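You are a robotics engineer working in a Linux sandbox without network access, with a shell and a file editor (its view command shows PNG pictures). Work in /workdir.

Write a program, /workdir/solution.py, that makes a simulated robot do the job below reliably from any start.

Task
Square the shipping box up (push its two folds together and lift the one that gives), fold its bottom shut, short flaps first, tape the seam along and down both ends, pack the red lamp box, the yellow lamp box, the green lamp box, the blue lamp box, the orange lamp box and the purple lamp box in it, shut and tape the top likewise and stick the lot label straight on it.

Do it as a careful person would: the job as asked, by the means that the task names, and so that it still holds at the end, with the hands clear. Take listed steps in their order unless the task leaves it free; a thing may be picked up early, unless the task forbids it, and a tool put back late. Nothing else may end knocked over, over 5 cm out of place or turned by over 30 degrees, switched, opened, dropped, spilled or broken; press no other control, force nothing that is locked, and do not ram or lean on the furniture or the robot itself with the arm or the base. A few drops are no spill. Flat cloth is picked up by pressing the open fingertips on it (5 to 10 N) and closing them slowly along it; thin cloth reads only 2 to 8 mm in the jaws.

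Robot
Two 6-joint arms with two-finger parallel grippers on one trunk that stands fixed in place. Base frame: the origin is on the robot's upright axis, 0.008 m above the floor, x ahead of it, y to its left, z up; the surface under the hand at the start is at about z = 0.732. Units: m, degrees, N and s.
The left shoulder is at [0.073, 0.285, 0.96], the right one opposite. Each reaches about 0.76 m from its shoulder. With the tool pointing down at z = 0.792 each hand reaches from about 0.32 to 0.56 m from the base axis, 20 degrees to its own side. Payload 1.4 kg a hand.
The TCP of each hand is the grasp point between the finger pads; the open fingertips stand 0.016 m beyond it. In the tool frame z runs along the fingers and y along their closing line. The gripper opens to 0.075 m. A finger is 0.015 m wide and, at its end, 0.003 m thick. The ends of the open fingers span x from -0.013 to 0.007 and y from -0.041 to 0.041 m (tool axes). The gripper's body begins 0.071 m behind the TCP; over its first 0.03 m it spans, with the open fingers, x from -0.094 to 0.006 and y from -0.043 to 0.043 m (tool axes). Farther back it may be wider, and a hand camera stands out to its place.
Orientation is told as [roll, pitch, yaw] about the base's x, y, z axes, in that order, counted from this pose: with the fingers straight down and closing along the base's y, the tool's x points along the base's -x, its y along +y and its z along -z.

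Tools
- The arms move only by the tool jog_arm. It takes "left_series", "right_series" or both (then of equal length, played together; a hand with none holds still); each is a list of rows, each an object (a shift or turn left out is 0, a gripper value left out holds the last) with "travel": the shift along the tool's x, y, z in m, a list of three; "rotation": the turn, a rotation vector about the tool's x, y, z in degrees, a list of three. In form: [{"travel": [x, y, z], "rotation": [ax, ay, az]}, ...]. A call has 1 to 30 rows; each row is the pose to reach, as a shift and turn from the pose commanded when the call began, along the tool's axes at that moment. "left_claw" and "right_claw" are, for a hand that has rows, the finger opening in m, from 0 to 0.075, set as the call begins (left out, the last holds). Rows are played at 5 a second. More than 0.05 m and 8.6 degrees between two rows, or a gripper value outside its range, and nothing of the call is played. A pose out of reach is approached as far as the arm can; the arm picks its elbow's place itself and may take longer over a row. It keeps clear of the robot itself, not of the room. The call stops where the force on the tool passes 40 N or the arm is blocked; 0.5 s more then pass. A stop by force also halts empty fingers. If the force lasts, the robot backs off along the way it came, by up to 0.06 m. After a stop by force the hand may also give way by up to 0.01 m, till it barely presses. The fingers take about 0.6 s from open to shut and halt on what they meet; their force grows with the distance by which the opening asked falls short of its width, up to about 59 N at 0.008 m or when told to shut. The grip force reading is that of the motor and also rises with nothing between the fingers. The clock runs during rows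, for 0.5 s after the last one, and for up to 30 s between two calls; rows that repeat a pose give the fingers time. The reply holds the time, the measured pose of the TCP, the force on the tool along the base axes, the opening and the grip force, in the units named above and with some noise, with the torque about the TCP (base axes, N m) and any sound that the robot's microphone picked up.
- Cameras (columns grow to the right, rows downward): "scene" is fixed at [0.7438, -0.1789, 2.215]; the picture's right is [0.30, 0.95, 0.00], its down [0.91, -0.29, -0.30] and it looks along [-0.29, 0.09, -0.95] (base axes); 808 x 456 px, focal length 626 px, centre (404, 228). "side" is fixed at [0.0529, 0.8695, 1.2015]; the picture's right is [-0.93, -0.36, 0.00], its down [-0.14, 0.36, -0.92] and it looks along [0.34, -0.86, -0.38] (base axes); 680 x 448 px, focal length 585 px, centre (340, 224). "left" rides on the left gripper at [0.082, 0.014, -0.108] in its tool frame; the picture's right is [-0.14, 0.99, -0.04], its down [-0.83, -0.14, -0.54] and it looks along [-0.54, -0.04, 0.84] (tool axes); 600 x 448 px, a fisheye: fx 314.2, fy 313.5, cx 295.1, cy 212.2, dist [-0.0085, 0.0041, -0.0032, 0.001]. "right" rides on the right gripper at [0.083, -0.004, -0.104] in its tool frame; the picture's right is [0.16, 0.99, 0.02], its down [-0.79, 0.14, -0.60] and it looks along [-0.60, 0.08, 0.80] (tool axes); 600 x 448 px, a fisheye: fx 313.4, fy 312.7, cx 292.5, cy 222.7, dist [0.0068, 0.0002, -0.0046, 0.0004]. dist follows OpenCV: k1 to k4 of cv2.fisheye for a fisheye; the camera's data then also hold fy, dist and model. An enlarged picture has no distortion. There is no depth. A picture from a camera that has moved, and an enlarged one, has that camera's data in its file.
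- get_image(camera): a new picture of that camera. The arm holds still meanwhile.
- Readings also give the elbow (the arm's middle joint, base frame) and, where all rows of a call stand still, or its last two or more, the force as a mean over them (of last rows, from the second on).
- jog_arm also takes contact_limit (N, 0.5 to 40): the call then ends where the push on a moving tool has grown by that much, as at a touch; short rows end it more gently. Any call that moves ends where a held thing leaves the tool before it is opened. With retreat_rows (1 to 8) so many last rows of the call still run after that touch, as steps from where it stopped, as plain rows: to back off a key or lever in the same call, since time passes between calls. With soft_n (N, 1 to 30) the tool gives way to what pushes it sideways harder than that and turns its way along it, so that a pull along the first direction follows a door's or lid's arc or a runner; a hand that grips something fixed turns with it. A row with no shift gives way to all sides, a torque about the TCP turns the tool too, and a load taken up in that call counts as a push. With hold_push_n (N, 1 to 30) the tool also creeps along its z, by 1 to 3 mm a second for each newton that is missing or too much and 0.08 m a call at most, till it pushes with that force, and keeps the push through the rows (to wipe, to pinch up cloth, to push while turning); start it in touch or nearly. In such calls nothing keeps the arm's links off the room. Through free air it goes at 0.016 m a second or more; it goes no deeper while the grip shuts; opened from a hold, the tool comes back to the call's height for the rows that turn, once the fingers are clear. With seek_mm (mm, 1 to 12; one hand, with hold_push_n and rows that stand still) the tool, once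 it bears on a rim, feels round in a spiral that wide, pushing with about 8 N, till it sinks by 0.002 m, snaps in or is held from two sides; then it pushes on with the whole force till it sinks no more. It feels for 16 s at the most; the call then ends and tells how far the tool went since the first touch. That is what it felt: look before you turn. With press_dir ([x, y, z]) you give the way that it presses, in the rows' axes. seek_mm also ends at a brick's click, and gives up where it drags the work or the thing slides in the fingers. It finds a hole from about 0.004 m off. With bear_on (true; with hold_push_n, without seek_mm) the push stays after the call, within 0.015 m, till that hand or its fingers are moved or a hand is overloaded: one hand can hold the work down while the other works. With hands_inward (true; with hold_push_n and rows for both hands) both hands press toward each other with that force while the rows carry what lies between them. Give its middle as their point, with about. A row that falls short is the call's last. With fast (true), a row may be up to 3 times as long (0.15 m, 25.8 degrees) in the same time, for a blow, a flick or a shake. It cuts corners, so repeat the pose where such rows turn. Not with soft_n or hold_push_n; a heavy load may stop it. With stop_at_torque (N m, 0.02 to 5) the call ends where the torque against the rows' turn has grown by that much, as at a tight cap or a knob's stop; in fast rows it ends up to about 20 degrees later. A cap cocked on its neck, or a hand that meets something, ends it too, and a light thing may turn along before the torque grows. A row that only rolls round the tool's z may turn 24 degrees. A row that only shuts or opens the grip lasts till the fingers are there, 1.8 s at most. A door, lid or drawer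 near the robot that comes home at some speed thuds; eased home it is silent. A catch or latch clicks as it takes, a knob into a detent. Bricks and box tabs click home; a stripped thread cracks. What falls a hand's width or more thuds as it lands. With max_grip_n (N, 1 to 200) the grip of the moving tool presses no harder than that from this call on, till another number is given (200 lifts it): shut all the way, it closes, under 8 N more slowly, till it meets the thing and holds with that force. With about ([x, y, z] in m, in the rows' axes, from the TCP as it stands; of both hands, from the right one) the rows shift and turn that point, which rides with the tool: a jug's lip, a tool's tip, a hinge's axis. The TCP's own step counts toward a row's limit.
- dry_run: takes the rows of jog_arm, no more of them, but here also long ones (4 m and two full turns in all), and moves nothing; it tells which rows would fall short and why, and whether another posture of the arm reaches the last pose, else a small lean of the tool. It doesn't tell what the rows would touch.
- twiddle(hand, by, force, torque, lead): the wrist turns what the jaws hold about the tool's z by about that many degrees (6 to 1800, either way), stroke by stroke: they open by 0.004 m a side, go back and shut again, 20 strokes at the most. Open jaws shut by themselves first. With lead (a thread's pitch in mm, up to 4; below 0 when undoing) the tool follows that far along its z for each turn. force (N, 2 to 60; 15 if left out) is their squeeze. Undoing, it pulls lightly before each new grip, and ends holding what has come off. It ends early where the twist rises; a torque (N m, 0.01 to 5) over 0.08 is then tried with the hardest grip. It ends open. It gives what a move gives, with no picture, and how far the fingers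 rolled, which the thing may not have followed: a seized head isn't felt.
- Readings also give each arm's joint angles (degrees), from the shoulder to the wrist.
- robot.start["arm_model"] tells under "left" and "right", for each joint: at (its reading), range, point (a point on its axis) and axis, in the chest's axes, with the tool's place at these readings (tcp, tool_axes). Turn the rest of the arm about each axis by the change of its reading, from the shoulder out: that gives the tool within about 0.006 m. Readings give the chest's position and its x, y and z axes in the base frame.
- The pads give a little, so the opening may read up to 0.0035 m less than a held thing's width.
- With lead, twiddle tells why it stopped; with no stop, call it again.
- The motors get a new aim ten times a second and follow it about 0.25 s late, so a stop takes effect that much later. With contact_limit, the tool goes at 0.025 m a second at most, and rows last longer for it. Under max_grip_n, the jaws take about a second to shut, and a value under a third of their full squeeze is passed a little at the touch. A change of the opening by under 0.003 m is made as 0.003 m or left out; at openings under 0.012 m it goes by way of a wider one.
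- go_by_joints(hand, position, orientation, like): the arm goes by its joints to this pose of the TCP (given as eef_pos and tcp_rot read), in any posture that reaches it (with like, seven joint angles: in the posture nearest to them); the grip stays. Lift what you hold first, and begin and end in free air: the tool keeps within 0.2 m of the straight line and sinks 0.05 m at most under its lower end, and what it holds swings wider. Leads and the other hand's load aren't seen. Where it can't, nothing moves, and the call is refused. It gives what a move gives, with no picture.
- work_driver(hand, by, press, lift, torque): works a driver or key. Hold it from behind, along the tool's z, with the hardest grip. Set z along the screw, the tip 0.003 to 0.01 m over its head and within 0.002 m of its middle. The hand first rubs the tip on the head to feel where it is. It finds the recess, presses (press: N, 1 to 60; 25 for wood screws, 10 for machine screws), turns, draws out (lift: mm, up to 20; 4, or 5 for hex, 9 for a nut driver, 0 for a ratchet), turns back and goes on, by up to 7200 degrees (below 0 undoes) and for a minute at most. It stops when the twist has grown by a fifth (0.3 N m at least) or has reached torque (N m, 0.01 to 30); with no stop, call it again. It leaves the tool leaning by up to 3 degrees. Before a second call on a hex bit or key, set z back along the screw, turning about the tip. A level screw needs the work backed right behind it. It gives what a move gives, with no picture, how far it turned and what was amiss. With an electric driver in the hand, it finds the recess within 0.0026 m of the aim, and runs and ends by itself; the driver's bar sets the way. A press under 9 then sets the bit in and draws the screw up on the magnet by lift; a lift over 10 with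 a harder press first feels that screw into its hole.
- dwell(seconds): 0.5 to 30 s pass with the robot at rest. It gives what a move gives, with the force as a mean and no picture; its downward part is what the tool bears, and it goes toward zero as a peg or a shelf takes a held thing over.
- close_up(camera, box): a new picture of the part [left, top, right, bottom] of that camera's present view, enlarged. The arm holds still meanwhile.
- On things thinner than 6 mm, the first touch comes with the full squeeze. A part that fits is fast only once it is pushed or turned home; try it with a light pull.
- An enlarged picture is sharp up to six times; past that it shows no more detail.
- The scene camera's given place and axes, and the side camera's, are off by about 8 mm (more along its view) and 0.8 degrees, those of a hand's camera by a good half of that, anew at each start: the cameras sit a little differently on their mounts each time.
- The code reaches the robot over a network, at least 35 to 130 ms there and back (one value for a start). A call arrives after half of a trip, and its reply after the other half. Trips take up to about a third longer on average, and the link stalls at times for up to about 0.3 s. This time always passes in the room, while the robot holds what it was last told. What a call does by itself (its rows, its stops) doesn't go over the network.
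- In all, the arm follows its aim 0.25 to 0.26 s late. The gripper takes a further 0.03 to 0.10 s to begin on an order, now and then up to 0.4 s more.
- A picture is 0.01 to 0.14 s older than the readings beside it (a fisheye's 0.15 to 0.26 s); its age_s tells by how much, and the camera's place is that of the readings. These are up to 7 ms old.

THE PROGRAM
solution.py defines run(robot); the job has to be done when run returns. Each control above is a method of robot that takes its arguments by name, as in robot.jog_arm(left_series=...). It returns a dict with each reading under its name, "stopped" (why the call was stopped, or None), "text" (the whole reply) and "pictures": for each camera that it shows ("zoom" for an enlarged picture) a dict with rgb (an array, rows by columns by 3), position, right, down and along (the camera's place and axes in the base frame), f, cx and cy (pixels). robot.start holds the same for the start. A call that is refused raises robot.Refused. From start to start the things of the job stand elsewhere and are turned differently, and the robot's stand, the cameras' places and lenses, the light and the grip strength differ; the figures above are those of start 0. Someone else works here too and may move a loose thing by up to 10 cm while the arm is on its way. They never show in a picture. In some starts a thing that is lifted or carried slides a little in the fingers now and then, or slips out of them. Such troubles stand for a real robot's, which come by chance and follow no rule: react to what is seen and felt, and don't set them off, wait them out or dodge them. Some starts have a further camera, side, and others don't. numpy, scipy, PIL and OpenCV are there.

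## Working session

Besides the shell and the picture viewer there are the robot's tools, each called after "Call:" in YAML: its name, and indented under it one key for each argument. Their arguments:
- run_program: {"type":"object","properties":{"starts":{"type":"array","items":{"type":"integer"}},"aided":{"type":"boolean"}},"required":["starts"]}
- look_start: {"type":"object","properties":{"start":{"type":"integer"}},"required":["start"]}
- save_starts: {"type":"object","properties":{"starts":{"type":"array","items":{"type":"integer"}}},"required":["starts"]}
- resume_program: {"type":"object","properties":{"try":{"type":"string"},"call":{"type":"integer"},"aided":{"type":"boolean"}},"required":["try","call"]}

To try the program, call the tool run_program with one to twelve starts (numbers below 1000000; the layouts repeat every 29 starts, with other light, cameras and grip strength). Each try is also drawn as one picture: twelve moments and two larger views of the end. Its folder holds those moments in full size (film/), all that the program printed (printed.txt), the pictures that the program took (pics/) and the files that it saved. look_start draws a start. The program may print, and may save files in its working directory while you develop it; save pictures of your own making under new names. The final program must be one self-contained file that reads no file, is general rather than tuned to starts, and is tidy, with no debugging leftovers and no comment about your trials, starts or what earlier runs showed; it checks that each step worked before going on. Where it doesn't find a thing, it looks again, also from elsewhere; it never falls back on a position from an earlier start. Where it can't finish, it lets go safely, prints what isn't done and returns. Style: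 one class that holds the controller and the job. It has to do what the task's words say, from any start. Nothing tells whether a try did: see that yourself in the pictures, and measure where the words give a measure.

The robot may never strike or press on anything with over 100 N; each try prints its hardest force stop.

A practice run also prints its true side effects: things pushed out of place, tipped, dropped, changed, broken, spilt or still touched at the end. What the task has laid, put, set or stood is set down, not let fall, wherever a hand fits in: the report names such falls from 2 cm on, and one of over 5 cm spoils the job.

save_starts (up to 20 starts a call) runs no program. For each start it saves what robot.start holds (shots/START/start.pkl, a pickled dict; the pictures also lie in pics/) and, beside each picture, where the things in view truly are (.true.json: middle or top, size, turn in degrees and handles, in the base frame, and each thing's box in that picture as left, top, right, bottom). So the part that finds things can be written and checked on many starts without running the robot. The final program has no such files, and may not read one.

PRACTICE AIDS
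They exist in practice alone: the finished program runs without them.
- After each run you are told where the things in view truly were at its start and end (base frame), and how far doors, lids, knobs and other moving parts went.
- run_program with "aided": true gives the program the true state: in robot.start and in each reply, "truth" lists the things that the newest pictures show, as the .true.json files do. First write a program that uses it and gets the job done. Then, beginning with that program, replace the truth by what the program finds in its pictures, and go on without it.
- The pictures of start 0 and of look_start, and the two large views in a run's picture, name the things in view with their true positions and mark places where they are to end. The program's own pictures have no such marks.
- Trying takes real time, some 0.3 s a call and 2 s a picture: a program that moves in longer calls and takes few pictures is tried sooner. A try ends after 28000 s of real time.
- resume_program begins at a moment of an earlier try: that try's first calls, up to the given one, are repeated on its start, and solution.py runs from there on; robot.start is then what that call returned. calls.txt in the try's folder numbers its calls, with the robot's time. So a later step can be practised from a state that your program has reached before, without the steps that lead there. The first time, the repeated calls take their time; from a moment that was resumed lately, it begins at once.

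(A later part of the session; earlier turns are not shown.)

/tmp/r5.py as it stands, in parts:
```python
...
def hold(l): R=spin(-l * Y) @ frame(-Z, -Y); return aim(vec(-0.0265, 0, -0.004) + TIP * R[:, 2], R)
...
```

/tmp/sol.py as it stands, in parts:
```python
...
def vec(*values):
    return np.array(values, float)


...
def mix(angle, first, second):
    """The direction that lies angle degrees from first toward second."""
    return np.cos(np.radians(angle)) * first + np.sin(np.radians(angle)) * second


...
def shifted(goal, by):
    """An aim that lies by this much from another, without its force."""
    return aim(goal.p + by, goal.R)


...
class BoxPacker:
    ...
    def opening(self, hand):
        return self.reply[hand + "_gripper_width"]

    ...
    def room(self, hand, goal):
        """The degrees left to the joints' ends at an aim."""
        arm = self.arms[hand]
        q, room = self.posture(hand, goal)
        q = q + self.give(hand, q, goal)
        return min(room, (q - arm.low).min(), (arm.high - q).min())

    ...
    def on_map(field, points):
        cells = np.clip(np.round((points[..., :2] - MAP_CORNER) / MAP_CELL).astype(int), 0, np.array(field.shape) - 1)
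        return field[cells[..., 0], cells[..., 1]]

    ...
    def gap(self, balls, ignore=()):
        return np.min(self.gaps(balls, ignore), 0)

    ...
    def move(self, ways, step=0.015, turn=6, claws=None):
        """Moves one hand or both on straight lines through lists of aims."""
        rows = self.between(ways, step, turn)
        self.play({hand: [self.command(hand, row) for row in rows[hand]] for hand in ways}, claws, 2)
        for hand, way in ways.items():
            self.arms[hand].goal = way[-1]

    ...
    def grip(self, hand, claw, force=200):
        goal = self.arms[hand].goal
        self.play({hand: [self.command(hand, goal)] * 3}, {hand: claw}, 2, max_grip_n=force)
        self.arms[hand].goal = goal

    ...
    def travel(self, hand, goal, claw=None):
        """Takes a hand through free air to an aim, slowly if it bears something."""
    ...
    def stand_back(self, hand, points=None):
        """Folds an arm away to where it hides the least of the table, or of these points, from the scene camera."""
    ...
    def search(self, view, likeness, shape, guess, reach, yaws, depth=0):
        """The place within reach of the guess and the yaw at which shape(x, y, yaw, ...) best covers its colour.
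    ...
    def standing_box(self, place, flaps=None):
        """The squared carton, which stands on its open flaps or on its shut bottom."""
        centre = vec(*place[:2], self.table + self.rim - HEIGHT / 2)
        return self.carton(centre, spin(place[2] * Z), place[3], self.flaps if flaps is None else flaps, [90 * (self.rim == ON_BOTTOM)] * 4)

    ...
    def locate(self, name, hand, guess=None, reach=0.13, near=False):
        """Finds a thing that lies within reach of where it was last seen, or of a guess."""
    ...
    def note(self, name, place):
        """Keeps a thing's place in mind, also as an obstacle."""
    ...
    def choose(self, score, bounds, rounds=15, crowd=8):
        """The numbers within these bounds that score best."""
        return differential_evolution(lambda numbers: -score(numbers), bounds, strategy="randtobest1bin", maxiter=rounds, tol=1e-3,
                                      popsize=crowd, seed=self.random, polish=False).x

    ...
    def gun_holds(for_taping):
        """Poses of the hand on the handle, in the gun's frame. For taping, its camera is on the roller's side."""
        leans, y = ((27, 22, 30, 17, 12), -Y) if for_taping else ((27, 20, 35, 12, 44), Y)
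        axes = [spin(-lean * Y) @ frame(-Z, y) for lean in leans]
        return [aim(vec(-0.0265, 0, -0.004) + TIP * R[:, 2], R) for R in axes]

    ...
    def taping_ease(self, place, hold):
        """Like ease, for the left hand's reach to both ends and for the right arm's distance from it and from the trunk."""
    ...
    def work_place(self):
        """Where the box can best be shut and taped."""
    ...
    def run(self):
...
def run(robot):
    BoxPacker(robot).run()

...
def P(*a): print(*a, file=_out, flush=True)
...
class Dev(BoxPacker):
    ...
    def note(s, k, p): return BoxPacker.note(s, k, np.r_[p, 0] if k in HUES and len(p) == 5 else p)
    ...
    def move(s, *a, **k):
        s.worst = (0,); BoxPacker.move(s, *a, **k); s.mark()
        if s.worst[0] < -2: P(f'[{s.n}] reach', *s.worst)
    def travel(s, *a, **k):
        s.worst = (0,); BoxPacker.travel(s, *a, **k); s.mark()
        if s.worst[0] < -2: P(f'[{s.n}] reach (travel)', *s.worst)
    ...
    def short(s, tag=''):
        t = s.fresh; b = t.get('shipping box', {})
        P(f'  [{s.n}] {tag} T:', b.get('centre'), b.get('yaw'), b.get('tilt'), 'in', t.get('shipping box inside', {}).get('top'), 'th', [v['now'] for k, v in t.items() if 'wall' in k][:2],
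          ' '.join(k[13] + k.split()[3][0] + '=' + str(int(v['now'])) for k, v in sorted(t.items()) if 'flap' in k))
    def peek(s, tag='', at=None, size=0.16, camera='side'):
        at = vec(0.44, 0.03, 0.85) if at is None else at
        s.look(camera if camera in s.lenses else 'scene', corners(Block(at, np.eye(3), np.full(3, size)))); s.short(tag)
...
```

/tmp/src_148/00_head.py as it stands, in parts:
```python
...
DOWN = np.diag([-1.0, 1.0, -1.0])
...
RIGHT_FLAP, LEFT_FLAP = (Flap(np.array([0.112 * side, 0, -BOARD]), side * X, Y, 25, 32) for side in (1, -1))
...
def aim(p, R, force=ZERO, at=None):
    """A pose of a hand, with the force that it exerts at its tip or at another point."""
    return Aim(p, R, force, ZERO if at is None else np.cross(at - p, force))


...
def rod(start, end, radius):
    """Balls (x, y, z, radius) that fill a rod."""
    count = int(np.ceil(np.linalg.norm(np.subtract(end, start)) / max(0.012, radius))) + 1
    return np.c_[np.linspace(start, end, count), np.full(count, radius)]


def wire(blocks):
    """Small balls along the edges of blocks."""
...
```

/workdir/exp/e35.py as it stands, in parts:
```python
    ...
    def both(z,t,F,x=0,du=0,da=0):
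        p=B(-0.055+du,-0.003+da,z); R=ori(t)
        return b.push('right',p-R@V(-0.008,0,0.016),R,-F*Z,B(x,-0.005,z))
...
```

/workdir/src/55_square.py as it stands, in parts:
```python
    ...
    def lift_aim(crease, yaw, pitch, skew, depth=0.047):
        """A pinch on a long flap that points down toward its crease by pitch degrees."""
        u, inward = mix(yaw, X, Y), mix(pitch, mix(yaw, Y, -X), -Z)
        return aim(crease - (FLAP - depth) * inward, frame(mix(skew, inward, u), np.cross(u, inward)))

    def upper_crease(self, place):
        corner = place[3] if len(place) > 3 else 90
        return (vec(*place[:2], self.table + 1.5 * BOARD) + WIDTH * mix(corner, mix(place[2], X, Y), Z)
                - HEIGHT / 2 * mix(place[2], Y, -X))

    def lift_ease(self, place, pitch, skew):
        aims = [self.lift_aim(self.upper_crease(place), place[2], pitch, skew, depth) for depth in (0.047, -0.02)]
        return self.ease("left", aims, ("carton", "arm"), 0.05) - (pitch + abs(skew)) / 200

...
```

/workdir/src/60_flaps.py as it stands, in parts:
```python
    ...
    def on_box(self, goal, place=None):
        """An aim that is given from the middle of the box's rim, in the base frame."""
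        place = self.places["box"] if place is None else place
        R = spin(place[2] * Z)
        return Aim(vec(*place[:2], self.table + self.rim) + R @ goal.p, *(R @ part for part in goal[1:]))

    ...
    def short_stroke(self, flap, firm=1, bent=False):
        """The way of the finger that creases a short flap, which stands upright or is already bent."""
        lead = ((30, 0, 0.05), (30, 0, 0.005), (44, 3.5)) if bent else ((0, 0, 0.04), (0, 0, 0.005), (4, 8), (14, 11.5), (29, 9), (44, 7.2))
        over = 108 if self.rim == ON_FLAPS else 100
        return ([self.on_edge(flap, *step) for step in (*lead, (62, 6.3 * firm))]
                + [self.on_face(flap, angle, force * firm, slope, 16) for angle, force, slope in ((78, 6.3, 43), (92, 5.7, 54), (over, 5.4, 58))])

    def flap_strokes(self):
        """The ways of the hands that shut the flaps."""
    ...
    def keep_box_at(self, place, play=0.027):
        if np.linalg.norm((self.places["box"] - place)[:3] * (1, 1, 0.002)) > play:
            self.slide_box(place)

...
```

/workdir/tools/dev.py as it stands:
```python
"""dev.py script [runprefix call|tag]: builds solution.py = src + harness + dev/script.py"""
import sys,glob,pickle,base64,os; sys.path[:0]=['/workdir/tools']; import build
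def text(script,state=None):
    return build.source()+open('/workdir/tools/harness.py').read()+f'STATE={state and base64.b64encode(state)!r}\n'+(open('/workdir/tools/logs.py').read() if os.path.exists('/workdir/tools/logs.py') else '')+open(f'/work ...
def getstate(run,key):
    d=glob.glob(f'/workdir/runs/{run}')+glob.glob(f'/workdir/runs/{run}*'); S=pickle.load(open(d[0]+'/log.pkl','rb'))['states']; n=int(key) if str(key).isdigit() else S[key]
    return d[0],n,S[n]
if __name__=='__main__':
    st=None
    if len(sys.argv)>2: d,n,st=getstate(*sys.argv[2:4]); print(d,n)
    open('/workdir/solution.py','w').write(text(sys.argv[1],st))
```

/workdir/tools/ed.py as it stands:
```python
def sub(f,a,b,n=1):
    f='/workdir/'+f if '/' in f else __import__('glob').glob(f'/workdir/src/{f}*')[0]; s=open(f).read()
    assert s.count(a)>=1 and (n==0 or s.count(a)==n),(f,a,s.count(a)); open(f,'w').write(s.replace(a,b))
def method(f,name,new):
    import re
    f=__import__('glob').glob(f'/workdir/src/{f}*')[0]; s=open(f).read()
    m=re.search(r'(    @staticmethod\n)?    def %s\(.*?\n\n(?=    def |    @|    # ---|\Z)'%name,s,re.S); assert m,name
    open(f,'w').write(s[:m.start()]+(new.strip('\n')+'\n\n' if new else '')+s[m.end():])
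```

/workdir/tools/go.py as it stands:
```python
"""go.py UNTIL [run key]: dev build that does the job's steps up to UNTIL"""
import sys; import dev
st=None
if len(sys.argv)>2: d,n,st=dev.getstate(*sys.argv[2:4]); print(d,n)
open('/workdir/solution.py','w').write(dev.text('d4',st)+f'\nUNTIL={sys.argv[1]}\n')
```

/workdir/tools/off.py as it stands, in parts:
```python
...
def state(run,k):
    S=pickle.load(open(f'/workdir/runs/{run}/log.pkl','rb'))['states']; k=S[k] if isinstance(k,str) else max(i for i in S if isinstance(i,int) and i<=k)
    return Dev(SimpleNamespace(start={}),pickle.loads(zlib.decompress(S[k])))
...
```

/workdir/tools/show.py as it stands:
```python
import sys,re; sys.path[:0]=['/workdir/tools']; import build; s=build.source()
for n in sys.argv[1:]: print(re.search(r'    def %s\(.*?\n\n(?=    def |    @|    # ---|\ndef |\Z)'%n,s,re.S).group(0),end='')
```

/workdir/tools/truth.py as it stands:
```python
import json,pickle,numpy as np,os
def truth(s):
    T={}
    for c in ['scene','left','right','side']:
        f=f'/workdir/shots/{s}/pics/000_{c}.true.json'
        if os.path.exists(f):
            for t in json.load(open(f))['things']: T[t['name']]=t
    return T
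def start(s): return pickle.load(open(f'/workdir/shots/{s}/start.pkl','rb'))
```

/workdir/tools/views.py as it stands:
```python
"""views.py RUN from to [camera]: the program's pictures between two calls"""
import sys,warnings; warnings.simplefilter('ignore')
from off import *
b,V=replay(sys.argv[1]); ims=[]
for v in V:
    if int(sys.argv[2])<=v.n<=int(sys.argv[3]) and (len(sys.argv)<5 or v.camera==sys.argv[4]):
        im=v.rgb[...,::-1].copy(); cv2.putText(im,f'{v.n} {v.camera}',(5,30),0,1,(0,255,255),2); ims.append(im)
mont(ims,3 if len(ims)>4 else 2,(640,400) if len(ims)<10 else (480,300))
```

Call:
resume_program:
  try: "149_start266"
  call: 132
  aided: true

```text
start 266: the program ran to its end; ended at 381 s after 46 calls; force stops 0; side effects: small carton front bottom is still touched; picture: runs/150_start266/film.png
truly, at the start (base frame, m): shipping box middle [0.518, -0.016, 0.752], turned -78.0 degrees; red lamp box middle [0.575, -0.354, 0.792], turned 81.0 degrees; shipping box inside top [0.47, -0.026, 0.828], turned -78.0 degrees; yellow lamp box middle [0.492, -0.337, 0.792], turned -145.0 degrees; green lamp box middle [0.386, -0.486, 0.792], turned -48.0 degrees; blue lamp box middle [0.397, -0.329, 0.792], turned -104.0 degrees; orange lamp box middle [0.488, -0.498, 0.792], turned -113.0 degrees; purple lamp box middle [0.401, -0.566, 0.792], turned -125.0 degrees; lot label middle [0.498, 0.397, 0.825], turned -123.0 degrees; shipping box back bottom flap middle [0.457, -0.182, 0.761], turned to 0.0 degrees (shut 90.0, open 0.0); label feeder middle [0.529, 0.377, 0.787], turned -123.0 degrees; shipping box back wall middle [0.549, -0.163, 0.761], turned to 178.0 degrees (shut 90.0, open 0.0); blue tape gun middle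 [0.568, 0.17, 0.779], turned 55.0 degrees; shipping box front bottom flap middle [0.426, -0.035, 0.752], turned to 0.0 degrees (shut 90.0, open 0.0); shipping box left bottom flap middle [0.423, 0.0, 0.758], turned to 0.0 degrees (shut 90.0, open 0.0); shipping box left wall middle [0.511, 0.018, 0.758], turned to 2.0 degrees (shut 90.0, open 0.0)
truly, at the end (base frame, m): shipping box middle [0.196, 0.05, 0.803], turned -92.0 degrees; red lamp box middle [0.575, -0.354, 0.792], turned 81.0 degrees; shipping box inside top [0.234, 0.054, 0.886], turned -92.0 degrees; yellow lamp box middle [0.492, -0.337, 0.792], turned -145.0 degrees; green lamp box middle [0.386, -0.486, 0.792], turned -48.0 degrees; blue lamp box middle [0.397, -0.329, 0.792], turned -104.0 degrees; orange lamp box middle [0.488, -0.498, 0.792], turned -113.0 degrees; purple lamp box middle [0.401, -0.566, 0.792], turned -125.0 degrees; lot label middle [0.498, 0.397, 0.825], turned -123.0 degrees; shipping box back bottom flap middle [0.264, 0.004, 0.962], turned to 1.3 degrees (shut 90.0, open 0.0); shipping box left bottom flap middle [0.211, 0.141, 0.913], turned to 0.6 degrees (shut 90.0, open 0.0); shipping box back wall middle [0.316, -0.001, 0.884], turned to 110.4 degrees (shut 90.0, open 0.0); shipping box left wall middle [0.26, 0.136, 0.838], turned to 69.6 degrees (shut 90.0, open 0.0); shipping box right bottom flap middle [0.203, -0.082, 0.924], turned to -1.0 degrees (shut 90.0, open 0.0); shipping box front bottom flap middle [0.146, 0.056, 0.882], turned to 1.5 degrees (shut 90.0, open 0.0); shipping box right wall middle [0.252, -0.087, 0.849], turned to 69.6 degrees (shut 90.0, open 0.0)
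truly, parts that move: shipping box back bottom flap turns from 90 (shut) to 0 (open) degrees: 0 at the start, -6.5 to 14.7 on the way, 1.3 at the end; shipping box back wall turns from 90 (shut) to 0 (open) degrees: 178 at the start, 45 to 178 on the way, 110.4 at the end; shipping box front bottom flap turns from 90 (shut) to 0 (open) degrees: 0 at the start, 0 to 1.5 on the way, 1.5 at the end; shipping box left bottom flap turns from 90 (shut) to 0 (open) degrees: 0 at the start, 0 to 2.5 on the way, 0.6 at the end; shipping box left wall turns from 90 (shut) to 0 (open) degrees: 2 at the start, 2 to 135 on the way, 69.6 at the end; shipping box back top flap turns from 90 (shut) to 0 (open) degrees: 0 at the start, 0 to 0.6 on the way, 0.6 at the end; shipping box left top flap turns from 90 (shut) to 0 (open) degrees: 0 at the start, -0.4 to 0.6 on the way, -0.4 at the end; shipping box front top flap turns from 90 (shut) to 0 (open) degrees: 0 at the start, 0 to 0 on the way, 0 at the end
```

```bash
cd /workdir; cut -c1-170 runs/$(ls runs | tail -1)/out.txt | grep -v '^$' | head -70
```

```text
[  0.4435   0.0549 -75.5955  90.    ]
   box [  0.306   0.085 -92.663  90.385  -0.     -0.618   0.278   0.   ] 0.22
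   box [  0.306   0.085 -92.682  90.285   0.     -0.598   0.28    0.   ] 0.21
   box [  0.489  -0.076 -39.766  90.427  -0.244   0.      0.      0.   ] 0.08
   box [  0.444   0.056 -77.731  90.089  -0.161   0.      0.     -0.237] 0.06
   box [  0.45    0.052 -73.07   89.571   0.148   0.      0.     -0.251] 0.04
   box [  0.467   0.037 -70.819  91.137   0.003  -0.181   0.      0.   ] 0.41
   box [  0.306  -0.056 -92.837  89.855   0.      0.      0.      0.   ] 0.15
   box [  0.44    0.057 -73.989  88.843  -0.154   0.251  -0.058   0.   ] 0.1
   box [  0.326   0.15  -93.771  90.609   0.058   0.      0.      0.084] 0.13
   box [  0.453   0.059 -73.415  89.751   0.649   0.358   0.      0.391] 0.06
   box [  0.312  -0.048 -27.164  89.999   0.      0.     -0.1     0.   ] 0.05
   box [  0.577  -0.043 -29.759  90.023   0.502  -0.038   0.128   0.   ] 0.06
   ANEW the box isn't to be seen
ABORT Traceback (most recent call last):
  File "solution.py", line 2354, in run
    try: main(s)
         ~~~~^^^
  File "solution.py", line 2371, in main
    t=time.process_time(); s.see_through(*step); s.done=i+1; s.mark(f's{i+1}'); P('   done:',what,'cpu',round(time.process_time()-t))
                           ~~~~~~~~~~~~~^^^^^^^
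  File "solution.py", line 2240, in see_through
    return step()
  File "solution.py", line 1578, in stand_up
    self.locate("box", "left")
    ~~~~~~~~~~~^^^^^^^^^^^^^^^
  File "solution.py", line 1090, in locate
    raise RuntimeError(f"the {title(name)} isn't to be seen")
RuntimeError: the box isn't to be seen
== [178] t=380.7 end
```

```bash
cd /workdir; sed -n 21,36p src/55_square.py; cat > dev/d72.py <<'E'
def main(self):
    def pk(t): self.peek(t,vec(.42,.05,.87),.2); P('    width',self.opening('left'),self.reply['left_grasp_force'])
    place, target = self.places["carton"], self.work_place()
    pitch, skew = self.choose(lambda angles: self.lift_ease(place, *angles), [(5, 25), (12, 22)]); P(pitch,skew,place,target,list(self.lenses))
    crease, yaw = self.upper_crease(place), place[2]
    pinch = self.lift_aim(crease, yaw, pitch, skew)
    self.travel("left", shifted(pinch, -0.075 * mix(yaw, Y, -X)), 0.05)
    self.move({"left": [pinch]})
    self.grip("left", 0); pk('pinched')
    a = mix(target[2], Y, -X)
    edge = vec(*target[:2], self.table + 0.011) - 0.06 * a
    arc = [self.lift_aim(edge + 0.241 * mix(angle + 39.5, -a, Z), target[2], 66, skew) for angle in (63, 72, 82, 92)]
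    self.move({"left": [self.lift_aim(crease + 0.11 * Z, yaw, 50, skew)]}, 0.012); pk('lifted')
    self.move({"left": [shifted(arc[0], 0.02 * Z)]}, 0.012); pk('carried')
    self.move({"left": arc[:1]}, 0.004); pk('down')
    self.grip("left", 0.035); pk('open')
    for g in arc[1:]: self.move({"left": [g]}, 0.008); pk('arc')
    self.move({"left": [shifted(arc[-1], 0.07 * Z - 0.01 * a)]}); pk('off')
E
cd tools; ../py dev.py d72 149_start266 s3
```

```text
    @staticmethod
    def lift_aim(crease, yaw, pitch, skew, depth=0.047):
        """A pinch on a long flap that points down toward its crease by pitch degrees."""
        u, inward = mix(yaw, X, Y), mix(pitch, mix(yaw, Y, -X), -Z)
        return aim(crease - (FLAP - depth) * inward, frame(mix(skew, inward, u), np.cross(u, inward)))

    def upper_crease(self, place):
        corner = place[3] if len(place) > 3 else 90
        return (vec(*place[:2], self.table + 1.5 * BOARD) + WIDTH * mix(corner, mix(place[2], X, Y), Z)
                - HEIGHT / 2 * mix(place[2], Y, -X))

    def lift_ease(self, place, pitch, skew):
        aims = [self.lift_aim(self.upper_crease(place), place[2], pitch, skew, depth) for depth in (0.047, -0.02)]
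        return self.ease("left", aims, ("carton", "arm"), 0.05) - (pitch + abs(skew)) / 200

    @staticmethod
/workdir/runs/149_start266 132
```

Call:
resume_program:
  try: "149_start266"
  call: 132
  aided: true

```text
start 266: the program ran to its end; ended at 299 s after 20 calls; force stops 0; side effects: small carton front bottom is still touched; picture: runs/151_start266/film.png
truly, at the start (base frame, m): shipping box middle [0.518, -0.016, 0.752], turned -78.0 degrees; red lamp box middle [0.575, -0.354, 0.792], turned 81.0 degrees; shipping box inside top [0.47, -0.026, 0.828], turned -78.0 degrees; yellow lamp box middle [0.492, -0.337, 0.792], turned -145.0 degrees; green lamp box middle [0.386, -0.486, 0.792], turned -48.0 degrees; blue lamp box middle [0.397, -0.329, 0.792], turned -104.0 degrees; orange lamp box middle [0.488, -0.498, 0.792], turned -113.0 degrees; purple lamp box middle [0.401, -0.566, 0.792], turned -125.0 degrees; lot label middle [0.498, 0.397, 0.825], turned -123.0 degrees; shipping box back bottom flap middle [0.457, -0.182, 0.761], turned to 0.0 degrees (shut 90.0, open 0.0); label feeder middle [0.529, 0.377, 0.787], turned -123.0 degrees; shipping box back wall middle [0.549, -0.163, 0.761], turned to 178.0 degrees (shut 90.0, open 0.0); blue tape gun middle [0.568, 0.17, 0.779], turned 55.0 degrees; shipping box front bottom flap middle [0.426, -0.035, 0.752], turned to 0.0 degrees (shut 90.0, open 0.0); shipping box left bottom flap middle [0.423, 0.0, 0.758], turned to 0.0 degrees (shut 90.0, open 0.0); shipping box left wall middle [0.511, 0.018, 0.758], turned to 2.0 degrees (shut 90.0, open 0.0)
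truly, at the end (base frame, m): shipping box middle [0.207, 0.055, 0.801], turned -93.0 degrees; red lamp box middle [0.575, -0.354, 0.792], turned 81.0 degrees; shipping box inside top [0.237, 0.057, 0.887], turned -93.0 degrees; yellow lamp box middle [0.492, -0.337, 0.792], turned -145.0 degrees; green lamp box middle [0.386, -0.486, 0.792], turned -48.0 degrees; blue lamp box middle [0.397, -0.329, 0.792], turned -104.0 degrees; orange lamp box middle [0.488, -0.498, 0.792], turned -113.0 degrees; purple lamp box middle [0.401, -0.566, 0.792], turned -125.0 degrees; lot label middle [0.498, 0.397, 0.825], turned -123.0 degrees; shipping box back wall middle [0.328, 0.056, 0.895], turned to 88.8 degrees (shut 90.0, open 0.0); shipping box back bottom flap middle [0.271, 0.063, 0.969], turned to -0.4 degrees (shut 90.0, open 0.0); shipping box back top flap middle [0.385, 0.05, 0.821], turned to 0.5 degrees (shut 90.0, open 0.0); shipping box left wall middle [0.273, 0.167, 0.842], turned to 91.2 degrees (shut 90.0, open 0.0); shipping box left bottom flap middle [0.218, 0.173, 0.913], turned to -0.0 degrees (shut 90.0, open 0.0); shipping box right wall middle [0.262, -0.056, 0.853], turned to 91.2 degrees (shut 90.0, open 0.0); shipping box left top flap middle [0.328, 0.161, 0.772], turned to 0.6 degrees (shut 90.0, open 0.0)
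truly, parts that move: shipping box back bottom flap turns from 90 (shut) to 0 (open) degrees: 0 at the start, -6.2 to 0.2 on the way, -0.4 at the end; shipping box back wall turns from 90 (shut) to 0 (open) degrees: 178 at the start, 88.3 to 178 on the way, 88.8 at the end; shipping box front bottom flap turns from 90 (shut) to 0 (open) degrees: 0 at the start, 0 to 0 on the way, 0 at the end; shipping box left bottom flap turns from 90 (shut) to 0 (open) degrees: 0 at the start, 0 to 0 on the way, -0 at the end; shipping box left wall turns from 90 (shut) to 0 (open) degrees: 2 at the start, 2 to 91.7 on the way, 91.2 at the end; shipping box right bottom flap turns from 90 (shut) to 0 (open) degrees: -0 at the start, -0 to -0 on the way, -0 at the end; shipping box right wall turns from 90 (shut) to 0 (open) degrees: 91.7 at the start, 88 to 91.7 on the way, 91.2 at the end; shipping box back top flap turns from 90 (shut) to 0 (open) degrees: 0.5 at the start, 0.5 to 0.5 on the way, 0.5 at the end
```

```bash
cd /workdir; R=$(ls runs | tail -1); cut -c1-190 runs/$R/out.txt | grep -v '^$' | head -70; cd tools; ../py views.py $R 130 200
```

```text
9.009888222313627 12.004483876112097 [  0.4517   0.0477 -92.4304  91.5289] [  0.4435   0.0549 -75.5955  90.    ] ['scene', 'right', 'left', 'side']
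  [136] pinched T: [0.444, 0.047, 0.753] -92.0 1 in [0.396, 0.049, 0.831] th [89.0, 91.0] bb=-6 fb=0 lb=0 rb=0
    width 0.0026 50.1
  [138] lifted T: [0.307, 0.058, 0.873] -92.0 50 in [0.334, 0.055, 0.96] th [89.6, 90.4] bb=-1 fb=0 lb=0 rb=0
    width 0.0026 50.1
  [140] carried T: [0.321, 0.02, 0.905] -76.0 65 in [0.368, 0.031, 0.982] th [89.7, 90.3] bb=-1 fb=0 lb=0 rb=0
    width 0.0026 50.2
  [142] down T: [0.318, 0.023, 0.881] -75.0 66 in [0.367, 0.034, 0.958] th [89.7, 90.3] bb=-1 fb=0 lb=0 rb=0
    width 0.0026 50.0
  [144] open T: [0.302, 0.043, 0.876] -84.0 87 in [0.376, 0.051, 0.928] th [91.5, 88.5] bb=0 fb=0 lb=0 rb=0
    width 0.0347 0.1
  [146] arc T: [0.302, 0.043, 0.875] -84.0 87 in [0.376, 0.051, 0.928] th [91.5, 88.5] bb=0 fb=0 lb=0 rb=0
    width 0.0347 0.0
  [148] arc T: [0.32, 0.044, 0.895] -84.0 95 in [0.4, 0.052, 0.937] th [91.6, 88.4] bb=0 fb=0 lb=0 rb=0
    width 0.0347 0.0
  [150] arc T: [0.345, 0.046, 0.916] -84.0 104 in [0.431, 0.055, 0.945] th [91.6, 88.4] bb=0 fb=0 lb=0 rb=0
    width 0.0347 0.1
  [152] off T: [0.213, 0.051, 0.803] -89.0 51 in [0.241, 0.06, 0.89] th [88.4, 91.6] bb=0 bt=0 lb=0 rb=0
    width 0.0347 0.0
== [152] t=299.1 end
```

View /workdir/view/a.png

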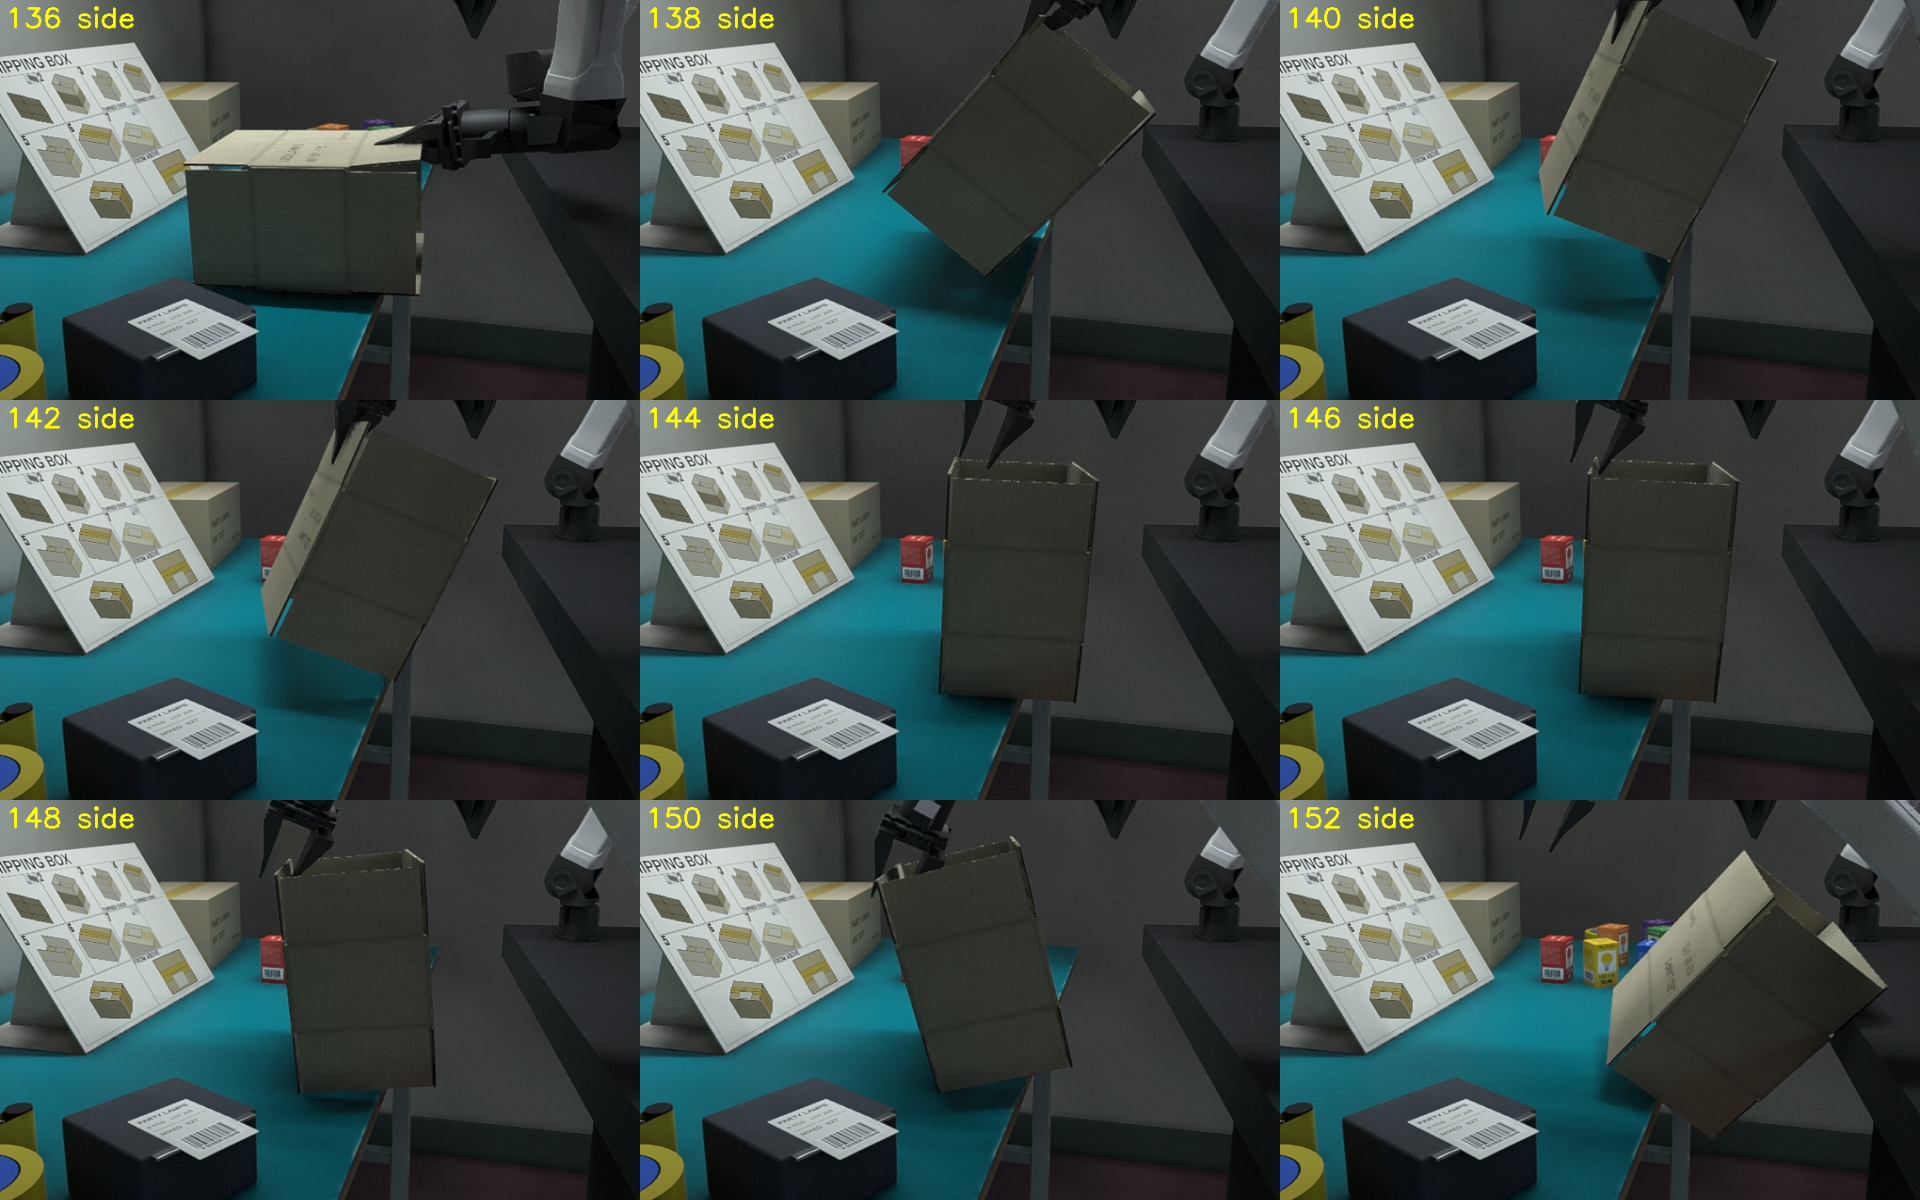

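```bash
cd /workdir; ./py tools/show.py on_map; cat > /tmp/t4.py <<'E'
import sys,re; sys.path[:0]=['/workdir/tools']
from off import *
R=[]
for f in sorted(glob.glob('/workdir/runs/14[0-69]*/out.txt')+glob.glob('/workdir/runs/13*/out.txt')):
    s=open(f).read(); m=re.search(r'square the box up cpu \d+\n(?:.*\n)*?\[ *([-\d. ]+)\]\n   box \[([-\d. ]+)\]',s); run=f.split('/')[-2]
    if not m: continue
    try: b=state(run,'s4')
    except Exception: continue
    t=np.array(m[1].split(),float); p=np.array(m[2].split(),float)[:4]
    if len(t)!=4: continue
    a=mix(t[2],Y,-X); u=mix(t[2],X,Y); c=vec(*t[:2],0)
    d=[b.on_map(b.inland,c-.06*a+k*.114*u+.06*X)-.06 for k in (-1,1)]
    R.append((round(1000*d[0]),round(1000*d[1]),round(1000*b.on_map(b.inland,c)),run,int(run.split('start')[1])%29,t[:3].round(3),((p-t)[:3]*(1000,1000,1)).round(),re.findall(r'taping ease ([-\d.]{1,5})',s)[:1]))
R.sort(key=lambda r:r[0]); print(len(R))
for r in R[:34]: print(*r)
print(np.percentile([r[0] for r in R],[10,25,50,75]))
E
./py /tmp/t4.py
```

```text
    def on_map(field, points):
        cells = np.clip(np.round((points[..., :2] - MAP_CORNER) / MAP_CELL).astype(int), 0, np.array(field.shape) - 1)
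        return field[cells[..., 0], cells[..., 1]]

105
-8 70 90 145_start247 15 [  0.459   0.05  -76.969] [-4.  5. -0.] ['1']
-5 71 92 139_start218 15 [  0.459   0.044 -77.546] [ 1.  1. -0.] ['0.550']
-4 83 98 149_start266 5 [  0.444   0.055 -75.596] [-32.  -4. -15.] ['-1.32']
-3 83 98 131_start179 5 [  0.444   0.058 -74.498] [-2.  1. -2.] ['0.544']
0 120 114 131_start186 12 [  0.42    0.084 -65.053] [-6. -1. -0.] ['0.604']
0 77 98 131_start189 15 [  0.463   0.047 -77.468] [ 2. -0.  1.] ['0.297']
3 106 110 139_start221 18 [  0.418   0.077 -68.209] [4. 0. 0.] ['0.394']
3 79 100 144_start237 5 [  0.444   0.042 -77.162] [3. 1. 0.] ['-0.90']
4 85 100 138_start208 5 [  0.446   0.049 -76.034] [ 1.  2. -1.] ['0.242']
5 112 110 139_start215 12 [  0.416   0.086 -67.005] [1. 4. 0.] ['0.466']
5 90 100 139_start220 17 [  0.432   0.062 -70.117] [-8. 11. -1.] ['0.482']
5 85 100 149_start1003 17 [  0.428   0.063 -70.499] [ 1.  5. -0.] ['0.611']
5 60 90 149_start265 4 [  0.431   0.05  -76.188] [-7. -5. -5.] ['-0.82']
9 65 100 143_start225 22 [  0.433   0.073 -70.179] [-2.  2.  0.] ['1']
10 80 100 131_start191 17 [  0.429   0.06  -73.201] [-4.  4. -0.] ['0.301']
10 65 99 138_start207 4 [  0.439   0.045 -74.203] [-2.  3. -1.] ['0.422']
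10 65 100 138_start209 6 [  0.448   0.054 -76.864] [-0.  2. -2.] ['0.257']
10 75 105 144_start238 6 [  0.453   0.047 -74.542] [-1.  2.  0.] ['0.411']
10 76 100 145_start249 17 [  0.431   0.061 -73.354] [-2. -1.  0.] ['0.587']
10 75 103 149_start267 6 [  0.453   0.046 -75.521] [4. 1. 0.] ['-0.07']
10 100 110 149_start270 9 [  0.429   0.077 -68.045] [ 4.  3. -0.] ['0.290']
12 110 115 145_start244 12 [  0.421   0.082 -68.331] [ 0.  0. -2.] ['0.378']
15 105 120 131_start183 9 [  0.434   0.071 -67.789] [ 0.  4. -0.] ['0.209']
15 65 100 131_start185 11 [  0.456   0.052 -76.186] [ 2. -2. -0.] ['0.599']
15 120 118 133_start192 18 [  0.427   0.074 -67.77 ] [ 1.  2. -0.] ['0.797']
15 61 100 138_start197 23 [  0.428   0.055 -74.892] [ 2.  6. -0.] ['0.606']
15 65 100 138_start204 1 [  0.428   0.063 -72.179] [-1.  6. -0.] ['0.279']
15 61 100 139_start197 23 [  0.429   0.054 -75.065] [-3.  3. -0.] ['0.497']
15 70 105 144_start236 4 [  0.443   0.038 -74.985] [1. 4. 0.] ['-0.54']
15 65 100 145_start243 11 [  0.455   0.046 -76.151] [-10.  -2.  -8.] ['-0.26']
18 109 120 146_start250 18 [  0.428   0.07  -71.364] [-3.  1. -0.] ['0.452']
18 67 102 146_start254 22 [  0.433   0.076 -70.359] [-0.  3.  0.] ['0.814']
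18 65 100 149_start272 11 [  0.454   0.053 -75.592] [-1.  1.  0.] ['0.508']
20 120 126 133_start193 19 [  0.428   0.076 -68.258] [ 5.  1. -0.] ['0.998']
[ 5. 15. 40. 95.]
```

```bash
cd /workdir; grep -n "^LENGTH\|^WIDTH\|^FLAP\|^ON_\|^BOARD" src/00_head.py; cat > /tmp/t5.py <<'E'
import sys,re; sys.path[:0]=['/workdir/tools']
from off import *
def parts(self,numbers):
    strokes, apart = self.flap_strokes(), ("carton", "box", "table"); drift=(-0.002, -0.01, 3, 0)
    hardest = [("right", goal) for goal in (self.short_stroke(LEFT_FLAP)[-1], *strokes.both[2::4], strokes.hold[-1])]
    hardest += [("left", goal) for goal in (*self.short_stroke(RIGHT_FLAP)[2::6], strokes.front[3])]
    place = vec(*numbers, 90)
    lane = rod(*(self.on_box(aim(vec(along, 0, -0.06), DOWN), place).p for along in (-0.25, 0.16)), 0.03)
    free = min(1, self.gap(wire(self.standing_box(place)[::3]), apart) / 0.03, self.gap(lane, (*apart, "gun")) / 0.005)
    rooms = vec(*(self.room(hand, self.on_box(goal, place)) for hand, goal in hardest))
    taping = [max(self.taping_ease(place + drift + spread, hold) for hold in self.gun_holds(True)) for spread in ((0.004, -0.005, 3, 0), (-0.004, 0.004, -3, 0))]
    a=mix(place[2],Y,-X); u=mix(place[2],X,Y); c=vec(*place[:2],0); m=self.on_map(self.inland,c-.06*a-.114*u+.06*X)-.06
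    return free,rooms,taping,m
for run in sys.argv[1:]:
    b=state(run,'s3')
    for M in (-.01,.02,.03):
        def score(n):
            f,r,t,m=parts(b,n); return 2*f+np.minimum(r/10,.8).sum()+2*min(t)-np.abs(n-(0.435,0.05,-72))@(2,2,0.005)+1000*min(0,m-M)
        n=b.choose(score,[(0.41, 0.52), (-0.05, 0.14), (-88, -60)],10,6); f,r,t,m=parts(b,n); print(run,M,n,'free %.2f'%f,r.round(),np.round(t,2),round(m*1000),flush=True)
E
(./py /tmp/t5.py 149_start266 145_start247 149_start1003 > /tmp/a1.txt &  ./py /tmp/t5.py 149_start265 145_start244 145_start243 > /tmp/a2.txt; wait); cat /tmp/a1.txt /tmp/a2.txt
```

```text
43:LENGTH, WIDTH, HEIGHT, FLAP, BOARD = 0.22, 0.15, 0.111, 0.075, 0.004
44:ON_FLAPS, ON_BOTTOM = 0.1875, 0.115  # the height of its rim
149_start266 -0.01 [  0.4404   0.0571 -75.3416] free 1.00 [11.  7. 10.  9. 39. 44. 19.] [0.45 0.13] -4
149_start266 0.02 [  0.4582   0.035  -80.9878] free 1.00 [12.  5.  7. 11. 42. 40.  7.] [-0.1 -0.1] 23
149_start266 0.03 [  0.4635   0.0311 -82.2322] free 1.00 [11.  4.  6.  9. 43. 39.  4.] [-0.2  -0.15] 34
145_start247 -0.01 [  0.456    0.0483 -77.6722] free 1.00 [13.  9. 11. 12. 41. 38.  8.] [0.36 0.69] -7
145_start247 0.02 [  0.4794   0.0276 -78.5381] free 1.00 [ 9. 11. 14.  7. 41. 32.  7.] [-0.4  -0.17] 20
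145_start247 0.03 [  0.4847   0.0223 -81.1007] free 1.00 [ 8. 10. 12.  6. 43. 29. -1.] [-0.63 -0.03] 30
149_start1003 -0.01 [  0.418    0.067  -69.0418] free 1.00 [12. 15. 18. 12. 35. 40. 24.] [0.17 0.43] -10
149_start1003 0.02 [  0.4395   0.0487 -76.1108] free 1.00 [10. 11. 13.  9. 39. 37. 11.] [ 0.01 -0.06] 25
149_start1003 0.03 [  0.4423   0.0377 -77.1219] free 1.00 [15. 11. 13. 14. 39. 36. 11.] [-0.73 -0.07] 30
149_start265 -0.01 [  0.4181   0.0607 -73.5347] free 1.00 [11.  9. 12. 10. 38. 35. 12.] [0.43 0.26] -10
149_start265 0.02 [  0.4458   0.0364 -76.5535] free 1.00 [ 6. 10. 13.  6. 39. 30.  7.] [-0.46  0.33] 20
149_start265 0.03 [  0.4442   0.0352 -81.9294] free 1.00 [10.  5.  7.  8. 43. 29. -9.] [-0.24 -0.3 ] 30
145_start244 -0.01 [  0.4129   0.0809 -67.7628] free 1.00 [15. 15. 18. 16. 40. 47. 23.] [0.52 0.3 ] 2
145_start244 0.02 [  0.4359   0.0686 -71.9146] free 1.00 [ 9. 14. 16.  9. 43. 44. 23.] [0.29 0.15] 33
145_start244 0.03 [  0.4356   0.0617 -71.8104] free 1.00 [14. 14. 17. 14. 42. 44. 23.] [0.2  0.19] 35
145_start243 -0.01 [  0.4404   0.0709 -71.8669] free 1.00 [ 9.  9. 12.  9. 40. 38. 12.] [0.44 0.67] -4
145_start243 0.02 [  0.4563   0.0401 -77.3813] free 1.00 [18.  7. 10. 17. 42. 34.  4.] [0.28 0.49] 20
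145_start243 0.03 [  0.4732   0.035  -74.9789] free 1.00 [ 7. 11. 15.  8. 41. 31.  9.] [0.02 0.26] 30
```

```bash
cd /workdir; cat > /tmp/ed5.py <<'E'
import sys; sys.path[:0]=['/workdir/tools']
from ed import *
method('55','stand_up','''
    def stand_up(self):
        """Takes the lying carton by a bottom flap and stands it on its top flaps, well clear of the table's edge."""
        place, target = self.places["carton"], self.work_place()
        pitch, skew = self.choose(lambda angles: self.lift_ease(place, *angles), [(5, 25), (12, 22)])
        crease, yaw = self.upper_crease(place), place[2]
        pinch = self.lift_aim(crease, yaw, pitch, skew)
        self.travel("left", shifted(pinch, -0.075 * mix(yaw, Y, -X)), 0.05)
        self.move({"left": [pinch]})
        self.grip("left", 0)
        a = mix(target[2], Y, -X)
        footing = min(self.on_map(self.inland, self.on_box(aim(vec(along, -0.06, 0), DOWN), target).p) for along in (-0.114, 0.114))
        landing = target + 0.035 * (footing < 0.012) * vec(*a, 0)
        edge = vec(*landing[:2], self.table + 0.009) - 0.06 * a
        arc = [self.lift_aim(edge + 0.241 * mix(angle + 39.5, -a, Z), target[2], 66, skew) for angle in (63, 72, 82, 92)]
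        self.move({"left": [self.lift_aim(crease + 0.11 * Z, yaw, 50, skew), shifted(arc[0], 0.022 * Z)]}, 0.012)
        self.move({"left": arc[:1]}, 0.004)
        self.peek("down")
        self.grip("left", 0.035)
        self.move({"left": arc[1:]}, 0.008)
        self.move({"left": [shifted(arc[-1], 0.072 * Z - 0.01 * a)]})
        del self.obstacles["carton"]
        self.note("box", landing)
        self.stand_back("left")
        P(target)
        self.locate("box", "left")
        P("   footing", footing, "landing", landing, "table", self.table)
        self.short("landed")
        self.keep_box_at(target, 0.018)
        self.short("kept")
''')
E
./py /tmp/ed5.py; cd tools; ../py go.py 6
```

```text
(no output)
```

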